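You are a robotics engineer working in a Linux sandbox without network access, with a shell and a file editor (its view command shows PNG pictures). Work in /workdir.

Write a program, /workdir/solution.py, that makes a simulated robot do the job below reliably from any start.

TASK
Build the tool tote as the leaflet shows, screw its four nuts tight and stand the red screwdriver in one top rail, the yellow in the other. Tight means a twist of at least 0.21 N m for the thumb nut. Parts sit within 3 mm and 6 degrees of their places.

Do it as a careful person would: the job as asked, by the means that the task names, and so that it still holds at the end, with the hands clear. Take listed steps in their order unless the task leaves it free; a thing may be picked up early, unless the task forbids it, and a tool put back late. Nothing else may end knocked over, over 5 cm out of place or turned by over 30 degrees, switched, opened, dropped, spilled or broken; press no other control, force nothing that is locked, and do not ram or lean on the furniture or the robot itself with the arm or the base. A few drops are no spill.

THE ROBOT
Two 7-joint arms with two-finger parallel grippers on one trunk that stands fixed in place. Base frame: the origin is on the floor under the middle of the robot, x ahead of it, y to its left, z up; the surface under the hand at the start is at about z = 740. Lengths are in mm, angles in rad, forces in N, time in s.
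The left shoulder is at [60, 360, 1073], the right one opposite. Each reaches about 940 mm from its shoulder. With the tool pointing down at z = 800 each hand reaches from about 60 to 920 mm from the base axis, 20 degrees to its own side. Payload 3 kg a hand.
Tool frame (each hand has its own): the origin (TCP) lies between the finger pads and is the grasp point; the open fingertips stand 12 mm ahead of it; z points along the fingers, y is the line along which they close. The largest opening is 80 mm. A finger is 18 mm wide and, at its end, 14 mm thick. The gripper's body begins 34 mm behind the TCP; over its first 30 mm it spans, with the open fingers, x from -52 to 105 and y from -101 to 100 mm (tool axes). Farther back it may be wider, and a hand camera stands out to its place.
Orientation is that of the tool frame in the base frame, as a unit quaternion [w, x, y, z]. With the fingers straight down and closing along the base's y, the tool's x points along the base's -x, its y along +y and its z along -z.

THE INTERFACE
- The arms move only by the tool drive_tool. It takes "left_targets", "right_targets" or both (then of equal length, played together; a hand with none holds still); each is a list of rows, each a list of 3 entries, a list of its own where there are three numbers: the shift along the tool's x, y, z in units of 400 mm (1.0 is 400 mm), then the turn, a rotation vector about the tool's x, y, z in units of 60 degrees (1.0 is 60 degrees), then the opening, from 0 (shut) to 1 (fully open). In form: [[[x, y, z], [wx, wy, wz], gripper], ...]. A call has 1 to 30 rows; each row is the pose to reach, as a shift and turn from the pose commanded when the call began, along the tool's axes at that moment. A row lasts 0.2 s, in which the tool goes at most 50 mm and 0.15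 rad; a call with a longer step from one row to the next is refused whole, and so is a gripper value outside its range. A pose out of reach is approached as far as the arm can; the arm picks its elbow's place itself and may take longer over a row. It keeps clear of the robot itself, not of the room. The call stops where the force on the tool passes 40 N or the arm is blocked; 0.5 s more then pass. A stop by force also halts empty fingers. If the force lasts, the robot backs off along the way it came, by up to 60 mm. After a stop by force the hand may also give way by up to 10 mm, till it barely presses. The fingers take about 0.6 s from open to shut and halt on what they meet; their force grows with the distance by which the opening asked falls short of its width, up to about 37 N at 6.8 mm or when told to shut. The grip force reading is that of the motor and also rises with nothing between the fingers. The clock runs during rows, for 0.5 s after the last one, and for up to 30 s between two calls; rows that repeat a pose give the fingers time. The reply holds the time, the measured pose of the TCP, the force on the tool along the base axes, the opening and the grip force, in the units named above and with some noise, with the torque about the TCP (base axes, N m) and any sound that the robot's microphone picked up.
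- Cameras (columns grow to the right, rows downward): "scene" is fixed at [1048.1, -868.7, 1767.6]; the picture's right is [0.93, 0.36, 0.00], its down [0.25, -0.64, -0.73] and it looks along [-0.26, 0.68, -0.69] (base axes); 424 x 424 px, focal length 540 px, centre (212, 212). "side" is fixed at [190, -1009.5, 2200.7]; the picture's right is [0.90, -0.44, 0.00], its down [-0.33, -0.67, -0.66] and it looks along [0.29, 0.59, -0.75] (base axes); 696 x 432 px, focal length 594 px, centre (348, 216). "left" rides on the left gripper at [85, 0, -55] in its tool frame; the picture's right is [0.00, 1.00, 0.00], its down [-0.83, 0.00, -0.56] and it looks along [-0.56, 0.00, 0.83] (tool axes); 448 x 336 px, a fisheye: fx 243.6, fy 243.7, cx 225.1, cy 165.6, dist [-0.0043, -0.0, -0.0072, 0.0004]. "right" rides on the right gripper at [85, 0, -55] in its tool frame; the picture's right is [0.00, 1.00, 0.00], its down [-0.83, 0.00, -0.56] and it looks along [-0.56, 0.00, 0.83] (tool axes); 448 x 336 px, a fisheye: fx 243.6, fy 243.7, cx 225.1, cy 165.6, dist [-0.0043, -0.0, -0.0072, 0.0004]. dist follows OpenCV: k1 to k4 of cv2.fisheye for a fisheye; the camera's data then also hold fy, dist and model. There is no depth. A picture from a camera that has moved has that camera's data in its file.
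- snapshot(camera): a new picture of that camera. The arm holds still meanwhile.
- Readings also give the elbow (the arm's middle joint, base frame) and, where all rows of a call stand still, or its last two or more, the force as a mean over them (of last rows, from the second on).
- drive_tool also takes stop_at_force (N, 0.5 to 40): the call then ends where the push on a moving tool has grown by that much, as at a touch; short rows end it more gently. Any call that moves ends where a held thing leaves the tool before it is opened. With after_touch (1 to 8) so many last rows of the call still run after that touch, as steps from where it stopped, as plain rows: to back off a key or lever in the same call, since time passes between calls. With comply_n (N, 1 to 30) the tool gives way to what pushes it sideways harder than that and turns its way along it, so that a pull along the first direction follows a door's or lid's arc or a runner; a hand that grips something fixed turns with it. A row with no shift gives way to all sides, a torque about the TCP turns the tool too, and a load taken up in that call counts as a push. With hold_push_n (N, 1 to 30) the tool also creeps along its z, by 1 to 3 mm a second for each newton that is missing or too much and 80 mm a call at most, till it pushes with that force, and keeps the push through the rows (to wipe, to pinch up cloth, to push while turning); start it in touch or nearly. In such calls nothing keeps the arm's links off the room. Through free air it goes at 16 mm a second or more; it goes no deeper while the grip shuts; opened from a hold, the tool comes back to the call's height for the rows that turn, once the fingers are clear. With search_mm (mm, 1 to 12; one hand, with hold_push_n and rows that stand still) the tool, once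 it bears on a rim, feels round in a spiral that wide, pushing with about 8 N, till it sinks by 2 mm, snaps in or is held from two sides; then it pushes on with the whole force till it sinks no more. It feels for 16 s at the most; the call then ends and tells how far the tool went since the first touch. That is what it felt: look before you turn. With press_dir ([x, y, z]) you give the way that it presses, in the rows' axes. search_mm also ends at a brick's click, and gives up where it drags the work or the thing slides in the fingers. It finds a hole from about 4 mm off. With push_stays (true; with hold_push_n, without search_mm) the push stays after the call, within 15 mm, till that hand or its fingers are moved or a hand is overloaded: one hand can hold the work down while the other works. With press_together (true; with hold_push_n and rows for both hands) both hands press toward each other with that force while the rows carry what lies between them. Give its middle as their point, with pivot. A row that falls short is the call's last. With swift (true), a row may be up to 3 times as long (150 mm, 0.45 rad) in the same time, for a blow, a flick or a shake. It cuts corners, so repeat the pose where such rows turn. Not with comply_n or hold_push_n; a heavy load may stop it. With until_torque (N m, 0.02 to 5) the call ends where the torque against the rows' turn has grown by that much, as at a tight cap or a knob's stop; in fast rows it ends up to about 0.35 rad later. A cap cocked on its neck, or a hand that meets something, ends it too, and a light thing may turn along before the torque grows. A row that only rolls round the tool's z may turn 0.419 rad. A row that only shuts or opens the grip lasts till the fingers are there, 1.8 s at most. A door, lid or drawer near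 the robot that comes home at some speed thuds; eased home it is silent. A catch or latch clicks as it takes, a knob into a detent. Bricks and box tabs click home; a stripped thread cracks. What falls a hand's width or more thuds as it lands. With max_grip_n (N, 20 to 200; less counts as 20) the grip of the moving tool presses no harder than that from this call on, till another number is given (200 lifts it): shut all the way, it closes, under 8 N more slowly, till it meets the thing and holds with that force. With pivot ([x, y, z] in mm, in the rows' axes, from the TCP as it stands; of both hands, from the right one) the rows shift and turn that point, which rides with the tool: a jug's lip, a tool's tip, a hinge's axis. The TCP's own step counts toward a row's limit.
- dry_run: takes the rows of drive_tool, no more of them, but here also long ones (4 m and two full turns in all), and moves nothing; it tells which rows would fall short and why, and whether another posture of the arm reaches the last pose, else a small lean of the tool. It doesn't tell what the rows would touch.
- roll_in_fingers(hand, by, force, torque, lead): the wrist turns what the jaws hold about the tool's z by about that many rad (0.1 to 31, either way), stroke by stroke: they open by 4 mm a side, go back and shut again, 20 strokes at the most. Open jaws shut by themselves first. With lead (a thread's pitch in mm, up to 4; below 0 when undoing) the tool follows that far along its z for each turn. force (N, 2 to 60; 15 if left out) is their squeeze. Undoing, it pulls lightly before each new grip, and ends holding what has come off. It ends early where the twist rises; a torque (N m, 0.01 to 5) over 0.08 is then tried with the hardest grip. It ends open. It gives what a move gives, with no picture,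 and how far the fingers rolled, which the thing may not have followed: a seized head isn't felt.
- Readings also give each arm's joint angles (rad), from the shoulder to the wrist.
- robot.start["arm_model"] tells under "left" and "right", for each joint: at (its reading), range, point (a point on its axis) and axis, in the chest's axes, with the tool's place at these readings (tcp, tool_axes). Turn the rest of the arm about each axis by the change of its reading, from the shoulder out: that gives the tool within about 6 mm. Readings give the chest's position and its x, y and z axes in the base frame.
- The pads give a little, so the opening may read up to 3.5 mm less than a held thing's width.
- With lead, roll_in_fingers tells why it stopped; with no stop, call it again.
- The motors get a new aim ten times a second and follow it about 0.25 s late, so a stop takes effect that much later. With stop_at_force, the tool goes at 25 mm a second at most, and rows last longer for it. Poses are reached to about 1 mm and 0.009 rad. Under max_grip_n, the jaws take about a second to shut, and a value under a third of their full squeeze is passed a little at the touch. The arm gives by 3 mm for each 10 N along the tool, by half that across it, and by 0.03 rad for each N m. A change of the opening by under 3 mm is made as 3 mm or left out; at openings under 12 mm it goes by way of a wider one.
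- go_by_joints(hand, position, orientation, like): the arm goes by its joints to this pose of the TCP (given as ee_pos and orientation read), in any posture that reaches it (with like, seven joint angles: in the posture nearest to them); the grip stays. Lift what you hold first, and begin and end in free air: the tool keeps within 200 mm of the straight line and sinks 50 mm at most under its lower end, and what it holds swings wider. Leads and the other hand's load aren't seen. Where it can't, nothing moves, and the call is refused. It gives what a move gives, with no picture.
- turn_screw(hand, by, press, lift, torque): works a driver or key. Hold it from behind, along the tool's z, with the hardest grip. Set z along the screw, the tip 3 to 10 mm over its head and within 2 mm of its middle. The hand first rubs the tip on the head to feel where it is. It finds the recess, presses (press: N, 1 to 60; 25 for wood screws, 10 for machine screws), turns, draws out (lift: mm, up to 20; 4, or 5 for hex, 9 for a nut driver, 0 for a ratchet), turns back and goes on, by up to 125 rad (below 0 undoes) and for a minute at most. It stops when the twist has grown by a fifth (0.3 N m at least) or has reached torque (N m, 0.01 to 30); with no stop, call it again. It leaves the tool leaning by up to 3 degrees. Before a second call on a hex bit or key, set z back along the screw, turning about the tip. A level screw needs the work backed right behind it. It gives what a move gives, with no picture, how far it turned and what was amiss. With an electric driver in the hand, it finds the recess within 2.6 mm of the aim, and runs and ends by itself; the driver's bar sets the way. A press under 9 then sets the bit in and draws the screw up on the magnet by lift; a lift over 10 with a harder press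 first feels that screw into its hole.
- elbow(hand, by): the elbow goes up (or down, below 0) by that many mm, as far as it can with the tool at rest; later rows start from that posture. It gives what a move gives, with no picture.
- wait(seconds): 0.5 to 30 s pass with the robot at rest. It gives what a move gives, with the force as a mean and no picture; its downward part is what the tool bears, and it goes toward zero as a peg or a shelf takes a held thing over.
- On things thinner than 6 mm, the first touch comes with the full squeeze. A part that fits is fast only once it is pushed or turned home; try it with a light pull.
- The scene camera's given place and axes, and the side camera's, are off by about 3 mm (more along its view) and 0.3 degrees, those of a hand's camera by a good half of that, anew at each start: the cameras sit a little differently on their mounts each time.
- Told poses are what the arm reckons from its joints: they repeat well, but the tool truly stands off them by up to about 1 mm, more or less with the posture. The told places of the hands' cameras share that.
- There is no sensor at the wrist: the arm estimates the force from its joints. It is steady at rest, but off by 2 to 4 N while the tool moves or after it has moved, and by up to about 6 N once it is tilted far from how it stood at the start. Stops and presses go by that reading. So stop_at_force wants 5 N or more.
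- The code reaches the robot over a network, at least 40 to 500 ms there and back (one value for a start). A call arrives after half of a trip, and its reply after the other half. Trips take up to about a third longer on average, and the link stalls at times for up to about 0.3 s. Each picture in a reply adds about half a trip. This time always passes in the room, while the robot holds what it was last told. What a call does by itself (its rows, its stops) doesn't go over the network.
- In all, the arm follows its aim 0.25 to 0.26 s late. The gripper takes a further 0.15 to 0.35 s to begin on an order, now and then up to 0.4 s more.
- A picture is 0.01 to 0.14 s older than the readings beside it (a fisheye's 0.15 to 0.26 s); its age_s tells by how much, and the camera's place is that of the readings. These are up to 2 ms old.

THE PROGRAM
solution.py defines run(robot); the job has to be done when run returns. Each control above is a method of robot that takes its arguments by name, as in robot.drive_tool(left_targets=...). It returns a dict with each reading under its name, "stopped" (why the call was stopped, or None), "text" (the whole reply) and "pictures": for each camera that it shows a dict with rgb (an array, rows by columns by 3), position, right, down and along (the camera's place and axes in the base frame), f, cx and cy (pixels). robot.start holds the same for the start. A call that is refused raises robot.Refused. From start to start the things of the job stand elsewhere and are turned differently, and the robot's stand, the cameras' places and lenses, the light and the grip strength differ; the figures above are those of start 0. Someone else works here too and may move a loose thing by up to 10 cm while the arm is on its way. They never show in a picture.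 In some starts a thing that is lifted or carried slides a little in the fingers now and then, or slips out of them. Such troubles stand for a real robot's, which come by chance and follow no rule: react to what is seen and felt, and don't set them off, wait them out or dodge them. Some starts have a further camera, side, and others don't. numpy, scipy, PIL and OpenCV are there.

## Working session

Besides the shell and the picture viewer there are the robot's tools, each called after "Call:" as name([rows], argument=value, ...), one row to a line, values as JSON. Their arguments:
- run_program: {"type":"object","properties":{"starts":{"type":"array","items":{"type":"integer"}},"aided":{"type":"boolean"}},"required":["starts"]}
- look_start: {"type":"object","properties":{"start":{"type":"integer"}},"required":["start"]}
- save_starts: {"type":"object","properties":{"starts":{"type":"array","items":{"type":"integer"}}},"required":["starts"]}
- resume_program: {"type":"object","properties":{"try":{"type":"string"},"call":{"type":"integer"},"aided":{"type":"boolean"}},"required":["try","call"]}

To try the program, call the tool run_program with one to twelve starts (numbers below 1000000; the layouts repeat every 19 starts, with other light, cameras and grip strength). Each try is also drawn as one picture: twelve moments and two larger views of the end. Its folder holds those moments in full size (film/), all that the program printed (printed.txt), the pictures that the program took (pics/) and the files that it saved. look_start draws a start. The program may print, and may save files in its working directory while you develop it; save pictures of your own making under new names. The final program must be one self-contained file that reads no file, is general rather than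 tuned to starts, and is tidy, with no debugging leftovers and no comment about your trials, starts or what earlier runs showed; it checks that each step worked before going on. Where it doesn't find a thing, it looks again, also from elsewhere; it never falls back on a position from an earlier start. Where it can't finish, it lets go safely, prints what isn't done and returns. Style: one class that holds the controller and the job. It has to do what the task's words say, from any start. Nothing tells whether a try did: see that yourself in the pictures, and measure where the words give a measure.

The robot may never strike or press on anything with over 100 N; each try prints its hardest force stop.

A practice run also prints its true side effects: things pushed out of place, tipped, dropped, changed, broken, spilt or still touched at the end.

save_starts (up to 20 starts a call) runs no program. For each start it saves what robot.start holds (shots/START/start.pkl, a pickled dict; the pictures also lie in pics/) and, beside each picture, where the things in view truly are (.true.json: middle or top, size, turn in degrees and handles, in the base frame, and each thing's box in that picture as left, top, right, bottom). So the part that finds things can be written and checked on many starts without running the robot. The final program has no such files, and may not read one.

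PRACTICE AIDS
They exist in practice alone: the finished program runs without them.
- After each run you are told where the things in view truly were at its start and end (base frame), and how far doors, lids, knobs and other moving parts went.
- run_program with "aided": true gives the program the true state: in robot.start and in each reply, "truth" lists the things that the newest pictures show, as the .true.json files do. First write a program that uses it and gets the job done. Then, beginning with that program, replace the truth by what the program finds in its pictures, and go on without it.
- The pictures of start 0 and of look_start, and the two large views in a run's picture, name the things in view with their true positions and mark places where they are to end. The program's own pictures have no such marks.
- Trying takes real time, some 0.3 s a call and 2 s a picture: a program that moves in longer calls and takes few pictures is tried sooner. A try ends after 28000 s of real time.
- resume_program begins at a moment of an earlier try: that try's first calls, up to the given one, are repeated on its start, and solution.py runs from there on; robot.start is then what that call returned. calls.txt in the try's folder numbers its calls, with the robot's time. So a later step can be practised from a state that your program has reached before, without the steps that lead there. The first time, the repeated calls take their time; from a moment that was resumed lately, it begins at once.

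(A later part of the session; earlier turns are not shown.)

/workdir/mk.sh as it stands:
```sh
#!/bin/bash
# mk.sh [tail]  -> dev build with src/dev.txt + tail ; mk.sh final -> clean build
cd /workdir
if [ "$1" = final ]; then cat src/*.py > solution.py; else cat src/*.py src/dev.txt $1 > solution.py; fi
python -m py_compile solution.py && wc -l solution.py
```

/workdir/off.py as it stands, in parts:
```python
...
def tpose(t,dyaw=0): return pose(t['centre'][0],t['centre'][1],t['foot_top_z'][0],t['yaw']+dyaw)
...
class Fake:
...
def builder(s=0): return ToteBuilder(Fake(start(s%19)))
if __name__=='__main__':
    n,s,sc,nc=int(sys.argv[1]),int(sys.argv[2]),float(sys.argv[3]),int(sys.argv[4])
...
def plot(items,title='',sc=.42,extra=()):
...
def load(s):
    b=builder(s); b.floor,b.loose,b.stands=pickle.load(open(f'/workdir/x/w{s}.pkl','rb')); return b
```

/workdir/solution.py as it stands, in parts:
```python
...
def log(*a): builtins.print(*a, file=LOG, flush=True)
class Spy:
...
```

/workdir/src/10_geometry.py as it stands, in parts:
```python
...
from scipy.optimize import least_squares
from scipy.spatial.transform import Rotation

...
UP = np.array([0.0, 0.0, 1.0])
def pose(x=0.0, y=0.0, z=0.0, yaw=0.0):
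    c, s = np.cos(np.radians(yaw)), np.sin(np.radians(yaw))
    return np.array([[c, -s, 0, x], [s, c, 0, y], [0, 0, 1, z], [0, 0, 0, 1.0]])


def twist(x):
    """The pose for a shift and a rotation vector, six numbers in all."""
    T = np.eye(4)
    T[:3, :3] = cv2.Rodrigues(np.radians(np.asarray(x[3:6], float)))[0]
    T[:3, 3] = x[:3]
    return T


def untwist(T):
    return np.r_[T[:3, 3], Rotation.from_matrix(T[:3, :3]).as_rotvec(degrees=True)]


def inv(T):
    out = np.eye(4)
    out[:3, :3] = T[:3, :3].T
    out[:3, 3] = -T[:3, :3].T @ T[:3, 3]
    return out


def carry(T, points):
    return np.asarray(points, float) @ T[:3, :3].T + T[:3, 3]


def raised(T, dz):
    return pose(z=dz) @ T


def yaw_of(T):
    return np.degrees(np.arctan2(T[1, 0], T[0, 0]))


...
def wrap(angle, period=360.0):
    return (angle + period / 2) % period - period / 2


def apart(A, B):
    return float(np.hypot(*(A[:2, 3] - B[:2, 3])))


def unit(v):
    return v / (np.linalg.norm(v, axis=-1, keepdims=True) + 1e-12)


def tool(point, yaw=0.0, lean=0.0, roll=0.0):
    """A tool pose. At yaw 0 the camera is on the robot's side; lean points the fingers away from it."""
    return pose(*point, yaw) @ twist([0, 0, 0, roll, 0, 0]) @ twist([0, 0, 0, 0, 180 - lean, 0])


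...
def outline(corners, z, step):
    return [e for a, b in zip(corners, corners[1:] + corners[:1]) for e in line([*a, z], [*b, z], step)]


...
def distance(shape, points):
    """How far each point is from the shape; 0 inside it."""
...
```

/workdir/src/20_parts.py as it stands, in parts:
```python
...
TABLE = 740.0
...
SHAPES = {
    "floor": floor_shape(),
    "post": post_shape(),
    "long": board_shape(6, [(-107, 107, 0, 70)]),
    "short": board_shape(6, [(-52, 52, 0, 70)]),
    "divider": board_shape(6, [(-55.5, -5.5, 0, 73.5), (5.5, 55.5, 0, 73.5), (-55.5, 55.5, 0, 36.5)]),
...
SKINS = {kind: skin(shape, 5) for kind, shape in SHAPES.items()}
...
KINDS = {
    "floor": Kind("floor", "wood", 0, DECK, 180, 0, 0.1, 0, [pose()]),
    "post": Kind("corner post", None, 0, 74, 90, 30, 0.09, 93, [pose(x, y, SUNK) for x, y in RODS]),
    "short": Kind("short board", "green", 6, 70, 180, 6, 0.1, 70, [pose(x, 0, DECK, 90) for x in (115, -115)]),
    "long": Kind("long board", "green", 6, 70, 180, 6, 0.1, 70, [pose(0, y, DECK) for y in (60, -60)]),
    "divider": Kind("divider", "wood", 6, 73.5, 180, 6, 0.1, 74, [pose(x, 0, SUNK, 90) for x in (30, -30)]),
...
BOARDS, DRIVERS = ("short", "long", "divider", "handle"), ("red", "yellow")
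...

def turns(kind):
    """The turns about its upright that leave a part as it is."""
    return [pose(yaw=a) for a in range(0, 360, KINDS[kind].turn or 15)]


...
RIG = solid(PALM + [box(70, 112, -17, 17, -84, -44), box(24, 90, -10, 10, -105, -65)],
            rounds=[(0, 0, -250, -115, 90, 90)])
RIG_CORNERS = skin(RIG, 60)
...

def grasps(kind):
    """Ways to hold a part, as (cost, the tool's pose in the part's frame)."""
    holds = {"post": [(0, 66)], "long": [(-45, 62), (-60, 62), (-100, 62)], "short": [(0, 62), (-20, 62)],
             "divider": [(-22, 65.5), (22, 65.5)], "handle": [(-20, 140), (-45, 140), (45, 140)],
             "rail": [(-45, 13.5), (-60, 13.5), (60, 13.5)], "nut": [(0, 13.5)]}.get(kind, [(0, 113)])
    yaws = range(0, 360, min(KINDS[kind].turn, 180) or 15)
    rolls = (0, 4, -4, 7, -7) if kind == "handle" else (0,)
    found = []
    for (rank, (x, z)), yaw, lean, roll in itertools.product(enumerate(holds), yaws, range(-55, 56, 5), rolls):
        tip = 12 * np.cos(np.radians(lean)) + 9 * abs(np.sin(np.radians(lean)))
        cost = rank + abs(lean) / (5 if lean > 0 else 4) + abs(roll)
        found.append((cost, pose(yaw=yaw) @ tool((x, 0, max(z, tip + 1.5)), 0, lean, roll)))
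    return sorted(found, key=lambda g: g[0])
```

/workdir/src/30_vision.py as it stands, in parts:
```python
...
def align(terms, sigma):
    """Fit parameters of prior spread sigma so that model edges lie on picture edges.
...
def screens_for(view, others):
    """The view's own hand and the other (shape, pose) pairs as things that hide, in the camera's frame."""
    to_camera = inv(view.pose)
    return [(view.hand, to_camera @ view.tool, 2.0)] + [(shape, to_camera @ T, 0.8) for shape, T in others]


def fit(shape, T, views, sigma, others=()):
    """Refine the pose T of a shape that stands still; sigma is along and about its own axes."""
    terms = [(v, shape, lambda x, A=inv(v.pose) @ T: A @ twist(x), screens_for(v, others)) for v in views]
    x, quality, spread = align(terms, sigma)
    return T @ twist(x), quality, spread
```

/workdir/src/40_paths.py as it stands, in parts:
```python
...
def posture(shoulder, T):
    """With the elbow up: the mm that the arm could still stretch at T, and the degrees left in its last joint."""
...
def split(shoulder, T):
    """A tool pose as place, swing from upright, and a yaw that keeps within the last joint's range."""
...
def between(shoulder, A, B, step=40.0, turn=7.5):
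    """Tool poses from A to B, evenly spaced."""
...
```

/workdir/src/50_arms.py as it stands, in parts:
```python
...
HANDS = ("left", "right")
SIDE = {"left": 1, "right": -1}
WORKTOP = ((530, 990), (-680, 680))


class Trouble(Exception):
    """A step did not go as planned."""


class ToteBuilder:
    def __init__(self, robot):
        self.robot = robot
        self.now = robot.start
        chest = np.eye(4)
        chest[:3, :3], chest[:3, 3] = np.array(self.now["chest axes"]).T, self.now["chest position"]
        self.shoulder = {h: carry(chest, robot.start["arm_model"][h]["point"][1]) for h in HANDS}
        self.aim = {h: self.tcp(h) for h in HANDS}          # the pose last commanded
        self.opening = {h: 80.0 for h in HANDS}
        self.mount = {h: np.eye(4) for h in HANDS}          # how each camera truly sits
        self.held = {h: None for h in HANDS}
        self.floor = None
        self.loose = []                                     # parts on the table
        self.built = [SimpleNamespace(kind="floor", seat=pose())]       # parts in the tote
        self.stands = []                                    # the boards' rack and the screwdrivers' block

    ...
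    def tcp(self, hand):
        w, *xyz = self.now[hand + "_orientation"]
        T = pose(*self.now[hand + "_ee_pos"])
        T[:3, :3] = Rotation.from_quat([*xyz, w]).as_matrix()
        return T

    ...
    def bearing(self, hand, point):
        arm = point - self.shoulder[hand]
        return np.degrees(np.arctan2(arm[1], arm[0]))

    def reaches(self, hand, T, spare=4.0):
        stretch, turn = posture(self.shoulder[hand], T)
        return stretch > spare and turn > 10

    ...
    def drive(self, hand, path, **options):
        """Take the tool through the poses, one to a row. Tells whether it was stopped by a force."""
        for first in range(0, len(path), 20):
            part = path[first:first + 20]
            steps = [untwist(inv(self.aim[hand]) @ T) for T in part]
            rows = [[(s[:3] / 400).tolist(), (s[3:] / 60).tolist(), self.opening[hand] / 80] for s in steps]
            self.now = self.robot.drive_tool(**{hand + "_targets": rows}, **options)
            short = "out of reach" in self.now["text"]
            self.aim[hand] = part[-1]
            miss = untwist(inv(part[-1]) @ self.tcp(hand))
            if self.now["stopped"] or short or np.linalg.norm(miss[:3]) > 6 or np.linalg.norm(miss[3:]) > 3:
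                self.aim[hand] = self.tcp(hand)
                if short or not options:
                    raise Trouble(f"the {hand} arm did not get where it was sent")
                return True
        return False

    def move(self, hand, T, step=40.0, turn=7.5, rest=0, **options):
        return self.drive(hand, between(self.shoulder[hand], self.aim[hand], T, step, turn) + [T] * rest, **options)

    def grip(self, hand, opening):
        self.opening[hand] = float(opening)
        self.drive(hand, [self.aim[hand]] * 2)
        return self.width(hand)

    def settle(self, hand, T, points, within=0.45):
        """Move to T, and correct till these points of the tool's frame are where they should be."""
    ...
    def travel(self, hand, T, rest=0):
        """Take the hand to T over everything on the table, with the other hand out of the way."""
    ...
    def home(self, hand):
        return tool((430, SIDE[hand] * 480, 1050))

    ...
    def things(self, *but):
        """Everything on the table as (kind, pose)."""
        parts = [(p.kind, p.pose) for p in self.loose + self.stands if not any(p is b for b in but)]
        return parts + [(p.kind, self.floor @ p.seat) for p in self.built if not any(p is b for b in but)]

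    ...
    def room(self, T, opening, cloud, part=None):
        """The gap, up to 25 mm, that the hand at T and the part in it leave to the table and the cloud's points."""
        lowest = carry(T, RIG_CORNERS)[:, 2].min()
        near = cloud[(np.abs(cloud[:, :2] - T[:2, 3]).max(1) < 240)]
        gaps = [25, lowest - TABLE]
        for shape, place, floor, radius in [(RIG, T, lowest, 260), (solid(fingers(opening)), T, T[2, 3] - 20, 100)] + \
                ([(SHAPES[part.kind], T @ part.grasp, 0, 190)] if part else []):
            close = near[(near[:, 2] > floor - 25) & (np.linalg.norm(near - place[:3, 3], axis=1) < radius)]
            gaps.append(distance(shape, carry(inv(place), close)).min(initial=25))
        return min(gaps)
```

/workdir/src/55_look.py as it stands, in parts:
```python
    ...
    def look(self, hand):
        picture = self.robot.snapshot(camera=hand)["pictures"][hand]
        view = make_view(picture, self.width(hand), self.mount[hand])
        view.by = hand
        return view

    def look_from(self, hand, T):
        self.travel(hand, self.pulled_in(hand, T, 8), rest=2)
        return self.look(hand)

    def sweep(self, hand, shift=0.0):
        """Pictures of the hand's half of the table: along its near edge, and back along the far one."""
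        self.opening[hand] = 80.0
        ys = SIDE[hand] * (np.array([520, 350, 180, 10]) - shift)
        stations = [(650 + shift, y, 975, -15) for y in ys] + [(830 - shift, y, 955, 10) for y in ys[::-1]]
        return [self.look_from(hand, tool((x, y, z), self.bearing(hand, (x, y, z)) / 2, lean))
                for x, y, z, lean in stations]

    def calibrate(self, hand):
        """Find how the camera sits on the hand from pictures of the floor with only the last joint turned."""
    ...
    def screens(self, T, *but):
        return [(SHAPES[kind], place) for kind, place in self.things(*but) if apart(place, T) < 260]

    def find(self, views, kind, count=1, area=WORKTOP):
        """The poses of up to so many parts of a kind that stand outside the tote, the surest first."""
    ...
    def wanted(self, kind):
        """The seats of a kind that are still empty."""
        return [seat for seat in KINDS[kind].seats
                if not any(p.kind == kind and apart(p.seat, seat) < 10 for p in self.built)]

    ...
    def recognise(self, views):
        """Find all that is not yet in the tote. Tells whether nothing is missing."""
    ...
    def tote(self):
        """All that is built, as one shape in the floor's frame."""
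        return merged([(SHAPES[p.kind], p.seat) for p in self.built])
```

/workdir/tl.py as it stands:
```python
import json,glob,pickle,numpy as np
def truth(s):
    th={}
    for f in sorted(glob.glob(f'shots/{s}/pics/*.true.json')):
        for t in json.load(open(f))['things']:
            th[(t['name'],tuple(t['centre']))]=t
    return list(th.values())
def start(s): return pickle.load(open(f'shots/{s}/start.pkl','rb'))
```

View /workdir/v/a.png

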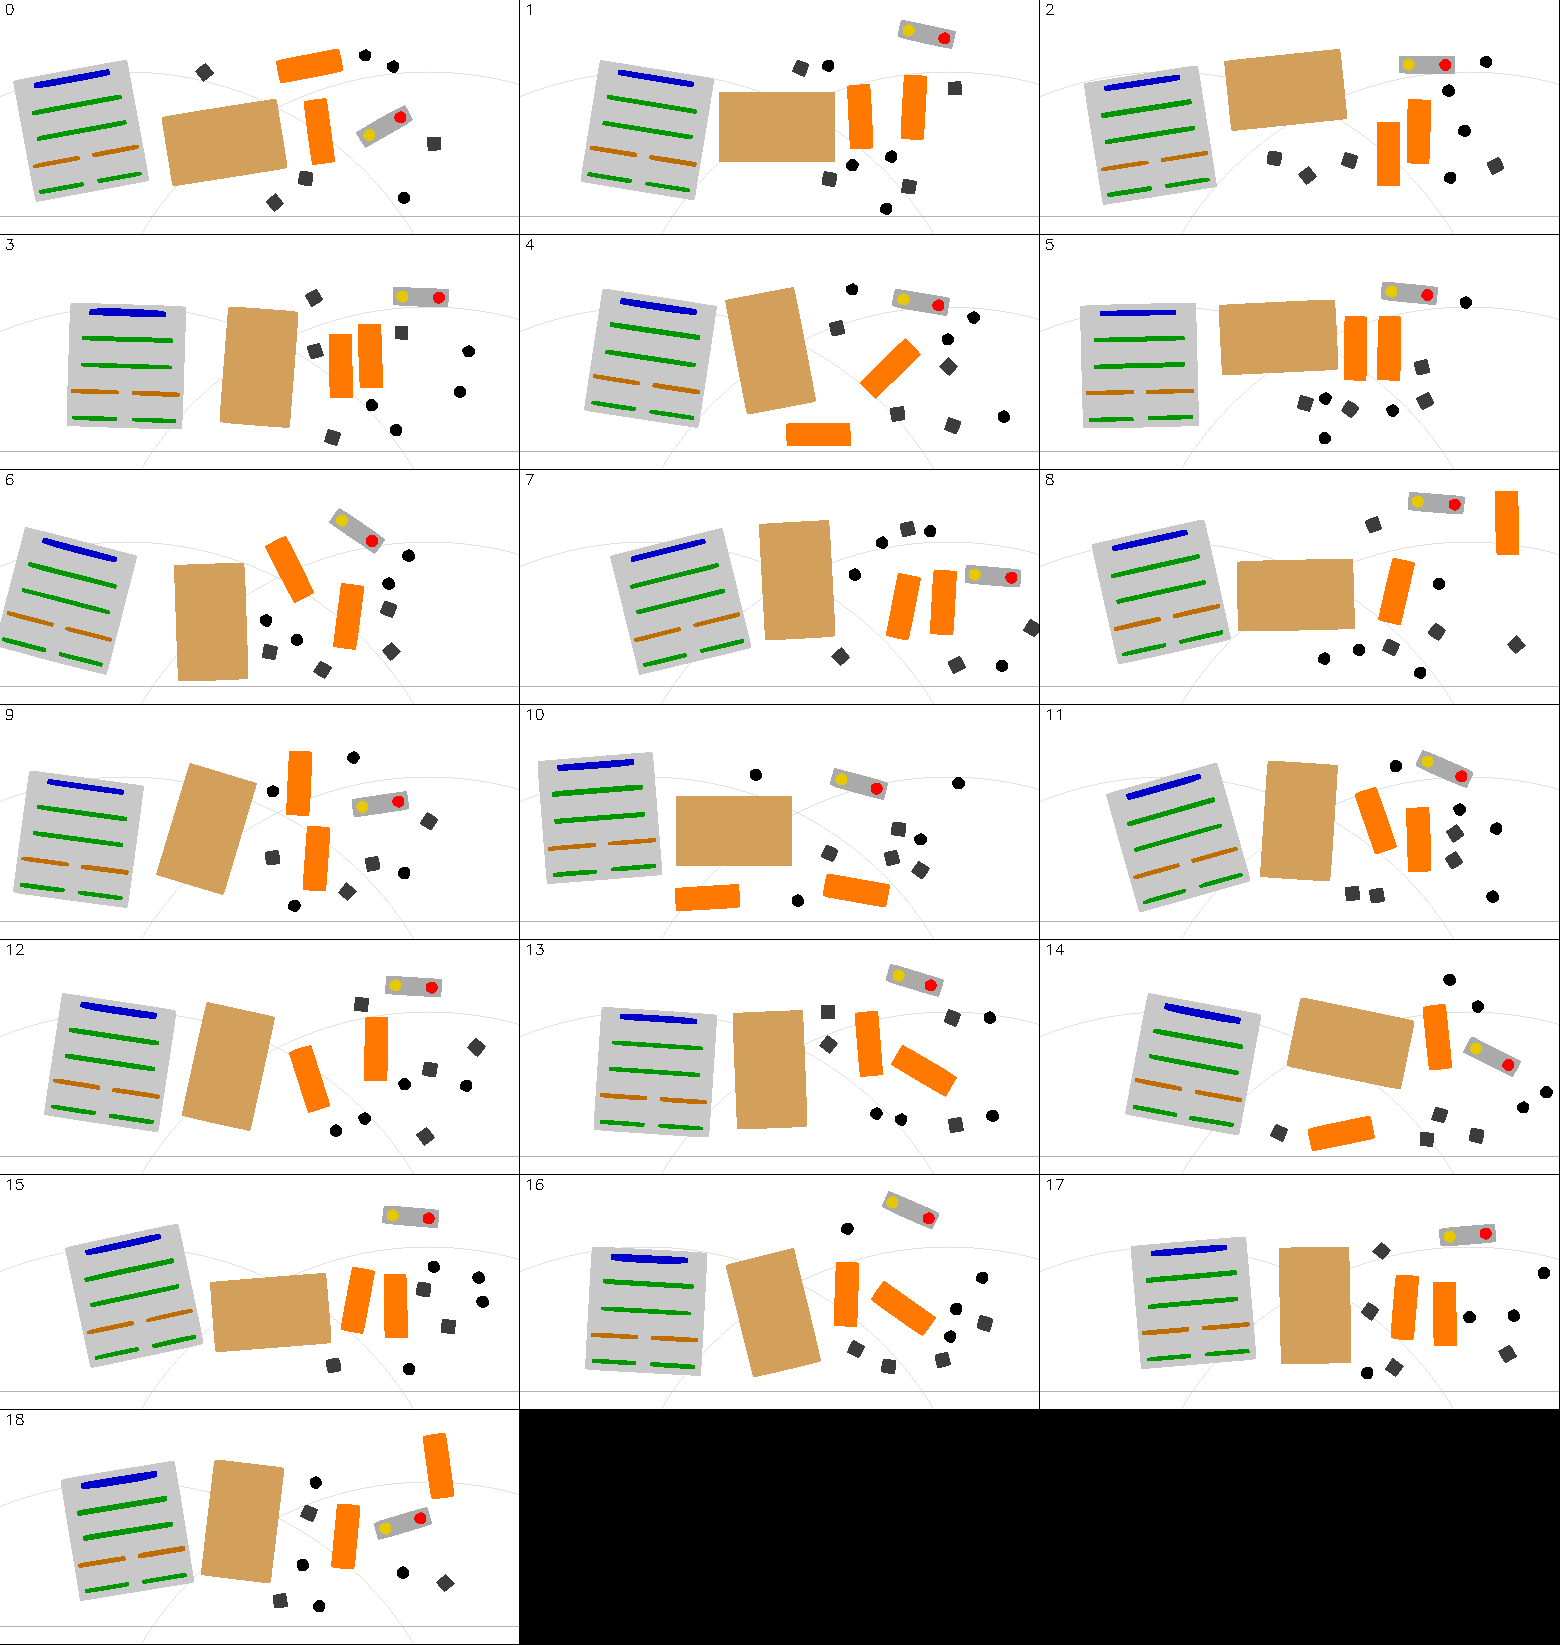

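```bash
cd /workdir && python - <<'E'
exec(open('off.py').read().replace("__name__=='__main__'","False"))
# patch the offline worlds with the truth where the old surveys missed something
for s in range(19):
    b=load(s); tr=truth(s)
    for t in tr:
        if 'post' in t['name'] and not any(p.kind=='post' and np.hypot(*(p.pose[:2,3]-t['centre'][:2]))<15 for p in b.loose):
            b.loose.append(SimpleNamespace(kind='post',pose=tpose(t))); print(s,'post',t['centre'])
    for p in b.loose:
        if p.kind in DRIVERS:
            t=min((t for t in tr if 'screwd' in t['name']),key=lambda t:np.hypot(*(p.pose[:2,3]-t['centre'][:2]))); p.pose[:2,3]=t['centre'][:2]
    feet=np.array([p.pose[:2,3] for p in b.loose if p.kind in DRIVERS]); b.stands[1].pose=pose(*feet.mean(0),TABLE,np.degrees(np.arctan2(*(feet[1]-feet[0])[::-1])))
    if s==0: b.loose.append(SimpleNamespace(kind='nut',pose=pose(760,-440,740)))
    pickle.dump((b.floor,b.loose,b.stands),open(f'x/w{s}.pkl','wb'))
E
python - <<'E'
p='/workdir/src/20_parts.py'; s=open(p).read()
a=s.index('def grasps(kind)')
s=s[:a]+'''def grasps(kind):
    """Ways to hold a part, as (cost, the tool's pose in the part's frame), the cheapest first."""
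    holds = {"post": [(0, 66)], "long": [(-45, 62), (-60, 62)], "short": [(0, 62), (-20, 62)],
             "divider": [(-22, 65.5), (22, 65.5)], "handle": [(-20, 140), (-45, 140), (45, 140)],
             "rail": [(-45, 13.5), (-60, 13.5), (60, 13.5)], "nut": [(0, 13.5)]}.get(kind, [(0, 113)])
    rolls = (0, 4, -4, 7, -7) if kind == "handle" else (0,)
    found = []
    for (rank, (x, z)), lean, roll in itertools.product(enumerate(holds), range(-55, 56, 5), rolls):
        tip = 12 * np.cos(np.radians(lean)) + 9 * abs(np.sin(np.radians(lean)))
        grasp = tool((x, 0, max(z, tip + 1.5)), 0, lean, roll)
        if distance(RIG, carry(inv(grasp), SKINS[kind])).min() > 3:
            cost = rank + abs(lean) / (5 if lean > 0 else 4) + abs(roll)
            found += [(cost, pose(yaw=yaw) @ grasp) for yaw in range(0, 360, min(KINDS[kind].turn, 180) or 15)]
    return sorted(found, key=lambda g: g[0])


GRASPS = {kind: grasps(kind) for kind in KINDS if kind != "floor"}
END_PINCH = [(0.0, pose(yaw=yaw) @ tool((-100, 0, 62))) for yaw in (0, 180)]


def gape(kind):
    """How far the fingers open to take a part."""
    return KINDS[kind].width + 22.0

'''
open(p,'w').write(s)

p='/workdir/src/50_arms.py'; s=open(p).read()
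s=s.replace('''        self.aim = {h: self.tcp(h) for h in HANDS} ''','''        self.bias = {h: np.zeros(3) for h in HANDS}         # the tool's reading less its place by the camera's data
        self.aim = {h: self.tcp(h) for h in HANDS} ''')
s=s.replace('T = pose(*self.now[hand + "_ee_pos"])','T = pose(*self.now[hand + "_ee_pos"] - self.bias[hand])')
s=s.replace('''        lowest = carry(T, RIG_CORNERS)[:, 2].min()
''','''        corners = carry(T, RIG_CORNERS)
        lowest = corners[:, 2].min()
''')
s=s.replace('''gaps = [25, lowest - TABLE]''','''gaps = [25, lowest - TABLE, LEAFLET_FOOT - (corners[:, 0] - 0.3 * (corners[:, 2] - TABLE)).max()]''')
s=s.replace('''WORKTOP = ((530, 990), (-680, 680))''','''WORKTOP = ((530, 990), (-680, 680))
NEAR_EDGE, RIGHT_EDGE, LEAFLET_FOOT = 520.0, -480.0, 935.0''')
s=s.replace('''            self.aim[hand] = part[-1]
''','''            self.aim[hand] = part[-1]
            self.check_grip(hand)
''')
s=s.replace('''    def move(self, hand''','''    def check_grip(self, hand):
        part = self.held[hand]
        if part and self.width(hand) < KINDS[part.kind].width - 4.5 - KINDS[part.kind].width / 8:
            self.held[hand], self.aim[hand] = None, self.tcp(hand)
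            raise Trouble(f"a {KINDS[part.kind].name} slipped out of the fingers")

    def move(self, hand''')
open(p,'w').write(s)

p='/workdir/src/55_look.py'; s=open(p).read()
s=s.replace('''        view.by = hand
''','''        view.by = hand
        change = self.tcp(hand)[:3, 3] - view.tool[:3, 3]
        self.bias[hand] = self.bias[hand] + change
        self.aim[hand] = pose(*-change) @ self.aim[hand]
''')
s+='''    def survey(self):
        """Look the whole table over, from other places too while something is missing."""
        views = []
        for shift in (0, 60, -50):
            views += [view for hand in HANDS for view in self.sweep(hand, shift)]
            floors = self.find(views, "floor")
            if not floors:
                continue
            self.floor = floors[0]
            for hand in HANDS[::-1]:
                self.calibrated[hand] = self.calibrated[hand] or self.calibrate(hand)
            for view in views:
                view.pose = view.told @ self.mount[view.by]
            if self.recognise(views) and all(self.calibrated.values()):
                return
        raise Trouble("not all parts can be found")

    def sight(self, hand, part, spread):
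        """Refine a loose part's pose from a new picture."""
        view, info = self.look(hand), KINDS[part.kind]
        lean = 1.0 if part.kind in BOARDS + DRIVERS else 0.1
        sigma = (spread, spread, 0.7, lean, lean if part.kind in DRIVERS else 0.1, spread / 2 if info.turn else 0)
        T, quality, left = fit(SHAPES[part.kind], part.pose, [view], sigma, self.screens(part.pose, part))
        log("sight", part.kind, untwist(inv(part.pose) @ T), round(quality, 2), left)
        if quality < 0.3:
            raise Trouble(f"a {info.name} is not where it was")
        part.pose = T

    def sight_tote(self, view, spread):
        """Refine the tote's pose from a picture."""
        part = self.held[view.by]
        held = [(SHAPES[part.kind], view.tool @ part.grasp)] if part else []
        sigma = (spread, spread, 1, 0.2, 0.2, spread / 3)
        T, quality, left = fit(self.tote(), self.floor, [view], sigma, held)
        log("tote", untwist(inv(self.floor) @ T), round(quality, 2), left)
        if quality < 0.3:
            raise Trouble("the tote is not where it was")
        self.floor = T

    def sight_held(self, view, spread):
        """Refine how the held part sits in the fingers, which leave it free only between their pads."""
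        part = self.held[view.by]
        to_camera = inv(view.pose) @ view.tool
        term = (view, SHAPES[part.kind], lambda x: to_camera @ twist(x) @ part.grasp, screens_for(view, []))
        tip = spread if part.kind in DRIVERS else 0.4
        x, quality, left = align([term], (spread, 0.4, spread, tip, spread, 0.4))
        log("held", x, round(quality, 2), left)
        if quality < 0.25:
            raise Trouble(f"a {KINDS[part.kind].name} has moved in the fingers")
        part.grasp = twist(x) @ part.grasp

'''
open(p,'w').write(s)
p='/workdir/src/50_arms.py'; s=open(p).read()
s=s.replace('''        self.held = {h''','''        self.calibrated = {h: False for h in HANDS}
        self.held = {h''')
open(p,'w').write(s)
E
cat > src/60_plan.py <<'E'
    # ------------------------------------------------------------ planning

    def way_cost(self, hand, way, opening, cloud, least):
        """What it costs for the hand to pass these poses with little room; None if it can't."""
        if not all(self.reaches(hand, T) for T in way):
            return None
        gap = 25.0
        for T in way:
            gap = min(gap, self.room(T, opening, cloud))
            if gap < least:
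                return None
        return (25 - gap) / 10

    def holds(self, part, cloud, hands=HANDS, ways=None):
        """The ways to pick a part up, as (least cost, whole cost, hand, grasp), in the order of the first."""
        for (cost, grasp), hand in itertools.product(ways or GRASPS[part.kind], hands):
            T = part.pose @ grasp
            way = [T @ pose(z=-back) for back in (0, 45, 110)] + [raised(T, 50)]
            extra = self.way_cost(hand, way, gape(part.kind), cloud, 4)
            if extra is not None:
                yield cost, cost + extra + abs(T[1, 3] - self.shoulder[hand][1]) / 1000, hand, grasp

    def plan(self, part, places, entry, hands=HANDS, ways=None, keep_off=np.zeros((0, 3))):
        """The cheapest move of a part to one of the (cost, pose) places, from that height straight down."""
        cloud, best = self.cloud(part), None
        there = np.r_[cloud, keep_off]
        for least, cost, hand, grasp in self.holds(part, cloud, hands, ways):
            if best and least + 1 > best.cost:
                break
            for (extra, place), turn in itertools.product(places, turns(part.kind)):
                T = place @ turn @ grasp
                facing = (self.floor[:2, 3] - T[:2, 3]) @ T[:2, 0] / 300 if entry else 0.0
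                swing = abs(split(self.shoulder[hand], T)[6] - split(self.shoulder[hand], part.pose @ grasp)[6]) / 300
                total = cost + extra + 0.5 + facing + swing
                if best and total >= best.cost:
                    continue
                way = [raised(T, h) for h in (0, entry / 2, entry + 25)] + [T @ pose(z=-30)]
                tight = self.way_cost(hand, way, KINDS[part.kind].width + 12, there, 2.5)
                if tight is not None and (not best or total + tight / 2 < best.cost):
                    best = SimpleNamespace(cost=total + tight / 2, part=part, hand=hand, grasp=grasp, place=place @ turn)
        return best

    def plan_seat(self, kind):
        """The cheapest move of any part of this kind into the tote."""
        places = [(0.0, self.floor @ seat) for seat in self.wanted(kind)]
        moves = [self.plan(p, places, KINDS[kind].entry) for p in self.loose if p.kind == kind]
        return min(filter(None, moves), key=lambda m: m.cost + apart(m.part.pose, SITE) / 200, default=None)

    def plan_aside(self, part, keep_off):
        """The cheapest move of a part to a free spot, away from these points."""
        tree = cKDTree(np.r_[self.cloud(part), keep_off][:, :2])
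        places = []
        for x, y, yaw in itertools.product(range(560, 800, 20), range(-440, 460, 20), (0, 45, 90, 135)):
            T = pose(x, y, TABLE, yaw)
            points = carry(T, SKINS[part.kind][::5])[:, :2]
            if (yaw and not KINDS[part.kind].turn) or (points.min(0) < (NEAR_EDGE + 15, RIGHT_EDGE + 15)).any():
                continue
            gap = tree.query(points)[0].min()
            near = self.reaches("right", tool((x, y, TABLE), self.bearing("right", T[:3, 3])), 30)
            if gap > 20 and (near or part.kind != "nut"):
                places.append((max(0, 50 - gap) / 15 + apart(T, part.pose) / 400 + (not near), T))
        places.sort(key=lambda p: p[0])
        for first in range(0, len(places), 12):
            move = self.plan(part, places[first:first + 12], 0, keep_off=keep_off)
            if move:
                return move
        return None

    def site_cost(self, T):
        """How badly the floor at T suits: the right hand turns all nuts, the left one brings all boards."""
        def lack(hand, seats, height):
            spots = [(T @ seat)[:3, 3] + (0, 0, height) for seat in seats]
            return max(0.0, 15 - min(posture(self.shoulder[hand], tool(p))[0] for p in spots))

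        points = carry(T, FLOOR_RIM)
        tall = [carry(p.pose, SKINS[p.kind]) for p in self.loose if p.kind in DRIVERS + ("handle",)]
        crowded = max(0.0, 125 - cKDTree(np.concatenate(tall)[:, :2]).query(points[:, :2])[0].min())
        return lack("right", KINDS["nut"].seats, 15) + lack("left", KINDS["short"].seats, 62) / 5 + \
            max(0.0, NEAR_EDGE - points[:, 0].min()) + crowded / 10

    def routes(self):
        """Ways to drag the floor to a good site, as lists of its poses, the best first."""
        fixed = cKDTree(np.concatenate([carry(p.pose, SKINS[p.kind]) for p in self.stands])[:, :2])
        small = [carry(p.pose, SKINS[p.kind][::7]) for p in self.loose if p.kind in ("post", "rail", "nut")]
        start = np.r_[self.floor[:2, 3], yaw_of(self.floor)]
        slack = min(20.0, fixed.query(carry(self.floor, FLOOR_RIM)[:, :2])[0].min() - 1)
        sites = []
        for x, y, yaw in itertools.product((612, 630, 650), range(-150, 70, 20), range(70, 111, 10)):
            T = pose(x, y, TABLE, yaw)
            gap = fixed.query(carry(T, FLOOR_RIM)[:, :2])[0].min()
            if gap > 20:
                sites.append((self.site_cost(T) + max(0, 50 - gap) / 20, np.array([x, y, yaw], float)))
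        found = []
        for (cost, end), half in itertools.product(sorted(sites, key=lambda s: s[0])[:30], (0, 180)):
            end = np.r_[end[:2], start[2] + wrap(end[2] + half - start[2])]
            if abs(end[2] - start[2]) > 125:
                continue
            for shares in ((0.5, 0.5, 0.5), (0.5, 0.9, 0.1), (0.9, 0.5, 0.1), (0.1, 0.9, 0.3), (0.9, 0.9, 0.2)):
                via = start + (end - start) * shares
                steps = np.r_[np.linspace(start, via, 6)[1:], np.linspace(via, end, 6)[1:]]
                route = [pose(x, y, TABLE, yaw) for x, y, yaw in steps]
                rims = np.array([carry(T, FLOOR_RIM)[:, :2] for T in route])
                if fixed.query(rims)[0].min() > slack and rims[..., 0].min() > NEAR_EDGE - 40:
                    blocked = sum(in_way(route, points) for points in small)
                    found.append((cost + blocked + abs(end[2] - start[2]) / 60 + np.std(shares), route))
        return [route for _, route in sorted(found, key=lambda f: f[0])]

    def plan_drag(self):
        """A route for the floor, and the post, hand and grasp to drag it by."""
        posts = [p for p in self.built if p.kind == "post"]
        cloud = np.concatenate([carry(p.pose, SKINS[p.kind]) for p in self.loose if p.kind in DRIVERS + BOARDS])
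        for route in self.routes()[:25]:
            for (cost, grasp), post, hand in itertools.product(GRASPS["post"], posts, HANDS[::-1]):
                way = [self.floor @ post.seat @ grasp @ pose(z=-110)] + \
                    [T @ post.seat @ grasp for T in [self.floor] + route]
                yaws = [split(self.shoulder[hand], T)[6] for T in way]
                if cost < 7 and np.abs(np.diff(yaws)).max() < 90 and self.way_cost(hand, way, 52, cloud, 10) is not None:
                    return SimpleNamespace(route=route, post=post, hand=hand, grasp=grasp)
        return None

E
cat > src/65_handle.py <<'E'
    # ------------------------------------------------------------ handling

    def take_hold(self, hand, part, grasp):
        """Come to a part along the tool's axis, looking twice, and shut the fingers on it."""
        info = KINDS[part.kind]
        self.opening[hand] = gape(part.kind)
        self.travel(hand, part.pose @ grasp @ pose(z=-110), rest=2)
        self.sight(hand, part, 4)
        self.move(hand, part.pose @ grasp @ pose(z=-45), step=25, rest=2)
        self.sight(hand, part, 1.5)
        goal = upright(part.pose) @ grasp
        self.move(hand, goal @ pose(z=-28), step=25)
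        if self.move(hand, goal, step=5, rest=1, stop_at_force=10) and apart3(self.tcp(hand), goal) > 3:
            raise Trouble(f"the fingers met something on the way to a {info.name}")
        if not info.width - 4.5 < self.grip(hand, 0) < info.width + 2.5:
            raise Trouble(f"the fingers did not close on a {info.name}")
        part.grasp = inv(grasp)

    def pick(self, move):
        hand, part = move.hand, move.part
        self.take_hold(hand, part, move.grasp)
        self.held[hand] = part
        self.loose = [p for p in self.loose if p is not part]
        self.move(hand, raised(self.aim[hand], 50 if part.kind in DRIVERS else 25), step=10)

    def let_go(self, hand, kind):
        """Open a little, and draw back along the tool's axis."""
        self.held[hand] = None
        self.grip(hand, KINDS[kind].width + 12)
        self.move(hand, self.aim[hand] @ pose(z=-45), step=15, rest=2)

    def set_down(self, hand, place):
        part = self.held[hand]
        self.travel(hand, raised(place, 40) @ inv(part.grasp), rest=2)
        self.sight_held(self.look(hand), 3)
        self.move(hand, raised(place, 8) @ inv(part.grasp), step=15)
        self.move(hand, raised(place, -2) @ inv(part.grasp), step=4, stop_at_force=6)
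        part.pose = place
        self.loose.append(part)
        self.let_go(hand, part.kind)
        self.sight(hand, part, 2)

    def put_aside(self, part, keep_off):
        move = self.plan_aside(part, keep_off)
        if not move:
            raise Trouble(f"there is no room to put a {KINDS[part.kind].name} aside")
        self.pick(move)
        self.set_down(move.hand, move.place)

    def put_in(self, move):
        """Take a part and lower it into its seat."""
        hand, part, info = move.hand, move.part, KINDS[move.part.kind]
        seat = inv(self.floor) @ move.place
        self.pick(move)
        self.travel(hand, raised(self.floor @ seat, info.entry + 25) @ inv(part.grasp), rest=2)
        ends = SHAPES[part.kind].boxes.reshape(-1, 3)[:, :1].max(initial=0) * np.array([[1, 0, 0], [-1, 0, 0]])
        height = info.entry
        for attempt, (dx, dy, yaw) in enumerate(DITHER):
            view = self.look(hand)
            self.sight_held(view, 3 if attempt == 0 else 1)
            self.sight_tote(view, 3 if attempt == 0 else 1)
            place = upright(self.floor @ seat) @ pose(dx, dy, 0, yaw)
            goal = place @ inv(part.grasp)
            self.settle(hand, raised(goal, height + 5), carry(part.grasp, ends))
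            self.look(hand)
            self.move(hand, raised(goal, -4), step=5, stop_at_force=8)
            height = self.tcp(hand)[2, 3] - goal[2, 3]
            log("height", part.kind, attempt, round(height, 1))
            if height < 2:
                break
            self.look(hand)
            self.move(hand, raised(self.aim[hand], 7), step=5, rest=2)
        else:
            raise Trouble(f"a {info.name} does not go into its place")
        self.look(hand)
        self.let_go(hand, part.kind)
        view = self.look(hand)
        self.sight_tote(view, 1.5)
        T, quality, left = fit(SHAPES[part.kind], self.floor @ seat, [view], (1, 1, 2, 1.5, 1.5, 1.5 * bool(info.turn)),
                               self.screens(self.floor @ seat))
        log("seated", part.kind, untwist(inv(self.floor @ seat) @ T), round(quality, 2), left)
        self.built.append(SimpleNamespace(kind=part.kind, seat=seat))

    def slide_board(self, board):
        """Draw a long board along its slot, so that the hand can take it beside the handle board."""
        cloud = self.cloud(board, *self.stands)
        for _, _, hand, grasp in self.holds(board, self.cloud(board), ways=END_PINCH):
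            shift = pose(0.6 * grasp[0, 3])
            moved = SimpleNamespace(kind=board.kind, pose=board.pose @ shift)
            places = [(0.0, self.floor @ seat) for seat in self.wanted(board.kind)]
            self.loose = [moved if p is board else p for p in self.loose]
            helps = self.plan(moved, places, KINDS[board.kind].entry)
            self.loose = [board if p is moved else p for p in self.loose]
            if helps and self.way_cost(hand, [moved.pose @ grasp], 30, cloud, 8) is not None and \
                    distance(SHAPES[board.kind], carry(inv(moved.pose), cloud)).min() > 8:
                self.take_hold(hand, board, grasp)
                self.move(hand, raised(board.pose @ shift @ grasp, 0.5), step=8, stop_at_force=15)
                board.pose = upright(self.tcp(hand) @ board.grasp)
                self.let_go(hand, board.kind)
                return
        raise Trouble("a long board can't be reached")

    def bring_floor(self):
        """Drag the floor by one of its posts to where both hands can work on it."""
        drag = self.plan_drag()
        if not drag:
            raise Trouble("the floor can't be brought within reach")
        finished = np.concatenate([carry(drag.route[-1] @ seat, SKINS[kind]) for kind in KINDS
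                                   for seat in KINDS[kind].seats if kind not in DRIVERS])
        keep_off = np.concatenate([finished] + [carry(T, FLOOR_RIM * 1.15) for T in drag.route])
        for part in [p for p in self.loose if p.kind in ("post", "rail", "nut")]:
            if in_way(drag.route, carry(part.pose, SKINS[part.kind])) or \
                    (apart(part.pose, drag.route[-1]) < 300 and not any(h[0] < 5 for h in self.holds(part, finished))
                     and any(self.holds(part, self.cloud(part)))):
                self.put_aside(part, keep_off)
        hand, post = drag.hand, SimpleNamespace(kind="post", pose=self.floor @ drag.post.seat)
        self.built = [p for p in self.built if p is not drag.post]
        try:
            self.take_hold(hand, post, drag.grasp)
        finally:
            self.built.append(drag.post)
        stops = [self.aim[hand]] + [T @ drag.post.seat @ drag.grasp for T in drag.route]
        self.drive(hand, [T for A, B in zip(stops, stops[1:]) for T in between(self.shoulder[hand], A, B, 12, 4)])
        self.floor = drag.route[-1]
        self.let_go(hand, "post")
        self.look_at_tote(hand)

    def look_at_tote(self, hand):
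        spot = self.floor[:3, 3] + (-30, 0, 250)
        self.sight_tote(self.look_from(hand, tool(spot, self.bearing(hand, spot) / 2)), 9)

E
cat > src/80_job.py <<'E'
    # ------------------------------------------------------------ the steps of the leaflet

    def add_post(self):
        move = self.plan_seat("post")
        standing = 4 - len(self.wanted("post"))
        if standing and self.site_cost(self.floor) > 25 and not (move and move.cost < 3):
            self.bring_floor()
        elif move:
            self.put_in(move)
        else:
            raise Trouble("no post can be brought to the floor")

    def add_part(self, kind):
        move = self.plan_seat(kind)
        parts = [p for p in self.loose if p.kind == kind]
        if move:
            self.put_in(move)
        elif kind == "long":
            self.slide_board(parts[0])
        else:
            raise Trouble(f"a {KINDS[kind].name} can't be brought to its place")

    def step(self):
        """Do the next thing that is due. Tells whether there was one."""
        kind = next((kind for kind in KINDS if self.wanted(kind)), None)
        if kind == "post":
            self.add_post()
        elif kind == "short" and self.site_cost(self.floor) > 25:
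            self.bring_floor()
        elif kind:
            self.add_part(kind)
        return bool(kind)

E
python - <<'E'
p='/workdir/src/10_geometry.py'; s=open(p).read()
s=s.replace("from scipy.spatial.transform","from scipy.spatial import cKDTree\nfrom scipy.spatial.transform")
s=s.replace('''def unit(v):''','''def apart3(A, B):
    return float(np.linalg.norm(A[:3, 3] - B[:3, 3]))


def upright(T):
    return pose(*T[:3, 3], yaw_of(T))


def unit(v):''')
open(p,'w').write(s)
p='/workdir/src/20_parts.py'; s=open(p).read()
s=s.replace('''def turns(kind):''','''FLOOR_RIM = np.array(outline([(137, 82), (-137, 82), (-137, -82), (137, -82)], 0, 15))[:, 0]


def in_way(route, points):
    """Whether the floor, dragged through these poses, comes close to any of the points."""
    return any((np.abs(carry(inv(T), points)[:, :2]) < (137 + 22, 82 + 22)).all(1).any() for T in route)


def turns(kind):''').replace('''126)]]


FLOOR_RIM''','''126)]]
FLOOR_RIM''')
open(p,'w').write(s)
p='/workdir/src/50_arms.py'; s=open(p).read()
s=s.replace('''

class Trouble''','''SITE = pose(630, -20, TABLE, 90)                            # about where both hands reach all of the tote
DITHER = [(0, 0, 0), (0, 0, 0), (0.7, 0, 0), (-0.7, 0, 0), (0, 0.7, 0), (0, -0.7, 0), (0, 0, 0.5), (0, 0, -0.5)]


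class Trouble''',1)
open(p,'w').write(s)
E
cat > dry.py <<'E'
# kinematic dry run of the planning on the offline worlds
from off import *
import off, traceback
off.log=lambda *a:None
class Dry(ToteBuilder):
    def tcp(s,h): return s.aim[h] if hasattr(s,'aim') else ToteBuilder.tcp(s,h)
    def drive(s,h,path,**o):
        for T in path:
            st,tu=posture(s.shoulder[h],T)
            if st<0 or tu<3: s.notes.add(f'REACH {h} {st:.0f} {tu:.0f}')
        s.rows+=len(path); s.calls+=1; s.aim[h]=path[-1]; return False
    def width(s,h): return s.w
    def take_hold(s,h,p,g): s.w=KINDS[p.kind].width; ToteBuilder.take_hold(s,h,p,g)
    def look(s,h): return SimpleNamespace(by=h,skip=1)
    def sight(s,*a): pass
    sight_tote=sight_held=sight
    def pick(s,m):
        lean=np.degrees(np.arccos(-m.grasp[2,2])); s.story.append(f"{m.part.kind[:2]}{m.hand[0].upper()}{'>' if m.place[2,3]<741 else ''}"+(f'/{lean:.0f}' if lean>1 else '')+(f'${m.cost:.0f}' if m.cost>4 else ''))
        ToteBuilder.pick(s,m)
    def slide_board(s,b): s.story.append('slide'); ToteBuilder.slide_board(s,b)
    def bring_floor(s):
        ToteBuilder.bring_floor(s); s.story.append(f'DRAG({s.floor[0,3]:.0f},{s.floor[1,3]:.0f},{yaw_of(s.floor):.0f}|{s.site_cost(s.floor):.0f})'); s.mid=s.things()
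off.fit=lambda sh,T,*a,**k:(T,1,0)
def dry(n,w=None):
    b=Dry(Fake(start(n%19))); b.floor,b.loose,b.stands=w or pickle.load(open(f'x/w{n}.pkl','rb')); b.notes=set(); b.rows=b.calls=0; b.story=[]; b.mid=first=b.things(); t=time.time()
    try:
        for i in range(40):
            if not b.step(): break
    except Trouble as e: b.story.append('TROUBLE '+str(e))
    except Exception: b.story.append(traceback.format_exc()[-600:])
    print(n,*b.story,*list(b.notes)[:2],f'[{b.rows*.2+b.calls:.0f}s cpu {time.time()-t:.0f}]',flush=True)
    return plot(b.mid,str(n),extra=[i for i in first if i[0] in('floor','post','nut','rail')])
if __name__=='__main__':
    for n in map(int,sys.argv[1:]): cv2.imwrite(f'v/d{n}.png',dry(n))
E
cat > dry.sh <<'E'
export OMP_NUM_THREADS=1 OPENBLAS_NUM_THREADS=1
cd /workdir; python dry.py 0 1 2 3 4 5 6 7 8 9 > x/o1 2>&1 & 
python dry.py 10 11 12 13 14 15 16 17 18 > x/o2 2>&1; wait; cat x/o1 x/o2
E
time python dry.py 0 3
```

```text
15 post [864.0, -149.0, 777.0]
18 post [581.0, 46.0, 777.0]
0 poR poL poR/5 TROUBLE there is no room to put a top rail aside [96s cpu 4]
3 poR poR TROUBLE there is no room to put a top rail aside [55s cpu 3]
real	0m7.719s
user	0m7.656s
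sys	0m0.216s
```

```bash
cd /workdir && cat > t.py <<'E'
from dry import *
def pa(s,part,keep):
    print(part.pose[:3,3]); print([(round(h[0],1),round(h[1],1),h[2]) for h in itertools.islice(s.holds(part,s.cloud(part)),4)])
    for c,g in GRASPS['rail'][:6]:
        T=part.pose@g; print(c,s.reaches('right',T),s.room(T,74,s.cloud(part)))
    return ToteBuilder.plan_aside(s,part,keep)
Dry.plan_aside=pa
dry(0);dry(3)
E
python t.py
```

```text
[717.97 -98.94 740.  ]
[]
0.0 True 0.0
0.0 True 0.0
1.0 True 0.0
1.0 True 0.0
1.0 True 0.0
1.0 True 0.0
0 poR poL poR/5 TROUBLE there is no room to put a top rail aside [96s cpu 5]
[ 719.11 -150.26  740.  ]
[]
0.0 True 0.0
0.0 True 0.0
1.0 True 0.0
1.0 True 0.0
1.0 True 0.0
1.0 True 0.0
3 poR poR TROUBLE there is no room to put a top rail aside [55s cpu 4]
```

```bash
cd /workdir && cat > x/e3.txt <<'E'
def tp(t): return pose(t['centre'][0], t['centre'][1], t['foot_top_z'][0], t['yaw'])
def run(robot):
  try:
    robot = Spy(robot); b = ToteBuilder(robot); h = 'right'
    tr = robot.start['truth']
    P = sorted([tp(t) for t in tr if 'rail' in t['name']], key=lambda T: T[0, 3])[-1]
    log([t for t in tr if 'rail' in t['name']])
    b.move('left', b.home('left'))
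    P = P @ pose(yaw=wrap(90 - yaw_of(P), 180) - (90 - yaw_of(P)) + 0) if 0 else P
    def press(P, Q, lean, op, F):
        tip = 12 * np.cos(np.radians(lean)) + 9 * abs(np.sin(np.radians(lean)))
        G = min((pose(yaw=a) @ tool((0, 0, 10 + tip), 0, lean) for a in (90, 270)), key=lambda G: abs(wrap(yaw_of(P @ G @ inv(tool((0, 0, 0)))) - 20)))
        b.opening[h] = op
        b.move(h, raised(b.aim[h], 940 - b.aim[h][2, 3]))
        b.move(h, P @ G @ pose(z=-160)); b.move(h, P @ G @ pose(z=-45), rest=2); b.look(h)
        b.move(h, raised(P @ G, 6), step=20)
        b.move(h, raised(P @ G, -4), step=4, stop_at_force=5)
        A = b.aim[h]; B = Q @ inv(P) @ A
        b.drive(h, [A] * 3 + between(b.shoulder[h], A, B, 8, 3), hold_push_n=F, press_dir=(A[:3, :3].T @ -UP).tolist()); b.aim[h] = b.tcp(h)
        b.look(h)
        b.move(h, raised(b.aim[h], 10)); b.move(h, b.aim[h] @ pose(z=-60), rest=2); b.look(h)
        T = min((tp(t) for t in robot.shot['truth'] if 'rail' in t['name']), key=lambda T: apart(T, Q)); log('want', untwist(Q), 'got', untwist(T)); return T
    P = press(P, pose(-50, 15) @ P, 40, 60, 6)
    P = press(P, pose(0, 15) @ P @ pose(yaw=15), 20, 70, 10)
  except Exception: log(traceback.format_exc())
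E
./mk.sh x/e3.txt; bash dry.sh
```

```text
1250 solution.py
Still running in the background as job /tmp/bash_jobs.1000/5eacd7d3b6ee (pid 2707).
```

Call:
run_program(starts=[0], aided=true)

```text
start 0: the program ran to its end; ended at 7 s after 3 calls; force stops 0; side effects: none; picture: runs/009_start0/film.png
truly, at the start (base frame, mm): tote floor middle [696.0, 125.0, 793.0], turned -81.0 degrees; slotted corner post middle [865.0, 174.0, 777.0], turned -139.0 degrees; slotted corner post middle [608.0, -67.0, 777.0], turned 81.0 degrees; slotted corner post middle [690.0, -371.0, 777.0], turned 4.0 degrees; slotted corner post middle [550.0, 5.0, 777.0], turned -50.0 degrees; long side board middle [723.0, 466.0, 781.0], turned -79.0 degrees; short end board middle [613.0, 373.0, 781.0], turned -79.0 degrees; notched divider middle [675.0, 383.0, 783.0], turned -79.0 degrees; long side board middle [785.0, 477.0, 781.0], turned -79.0 degrees; short end board middle [586.0, 511.0, 781.0], turned -79.0 degrees; notched divider middle [648.0, 525.0, 783.0], turned -79.0 degrees; handle board middle [847.0, 489.0, 820.0], turned -79.0 degrees; top rail middle [719.0, -100.0, 745.0], turned -82.0 degrees; short screwdriver middle [753.0, -293.0, 812.0], turned -61.0 degrees; top rail middle [877.0, -77.0, 745.0], turned 11.0 degrees; short screwdriver middle [710.0, -217.0, 812.0], turned -61.0 degrees
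truly, at the end (base frame, mm): tote floor middle [696.0, 125.0, 793.0], turned -81.0 degrees; slotted corner post middle [865.0, 174.0, 777.0], turned -139.0 degrees; slotted corner post middle [608.0, -67.0, 777.0], turned 81.0 degrees; slotted corner post middle [690.0, -371.0, 777.0], turned 4.0 degrees; slotted corner post middle [550.0, 5.0, 777.0], turned -50.0 degrees; long side board middle [723.0, 466.0, 781.0], turned -79.0 degrees; short end board middle [613.0, 373.0, 781.0], turned -79.0 degrees; notched divider middle [675.0, 383.0, 783.0], turned -79.0 degrees; long side board middle [785.0, 477.0, 781.0], turned -79.0 degrees; short end board middle [586.0, 511.0, 781.0], turned -79.0 degrees; notched divider middle [648.0, 525.0, 783.0], turned -79.0 degrees; handle board middle [847.0, 489.0, 820.0], turned -79.0 degrees; top rail middle [719.0, -100.0, 745.0], turned -82.0 degrees; short screwdriver middle [753.0, -293.0, 812.0], turned -61.0 degrees; top rail middle [877.0, -77.0, 745.0], turned 11.0 degrees; short screwdriver middle [710.0, -217.0, 812.0], turned -61.0 degrees
```

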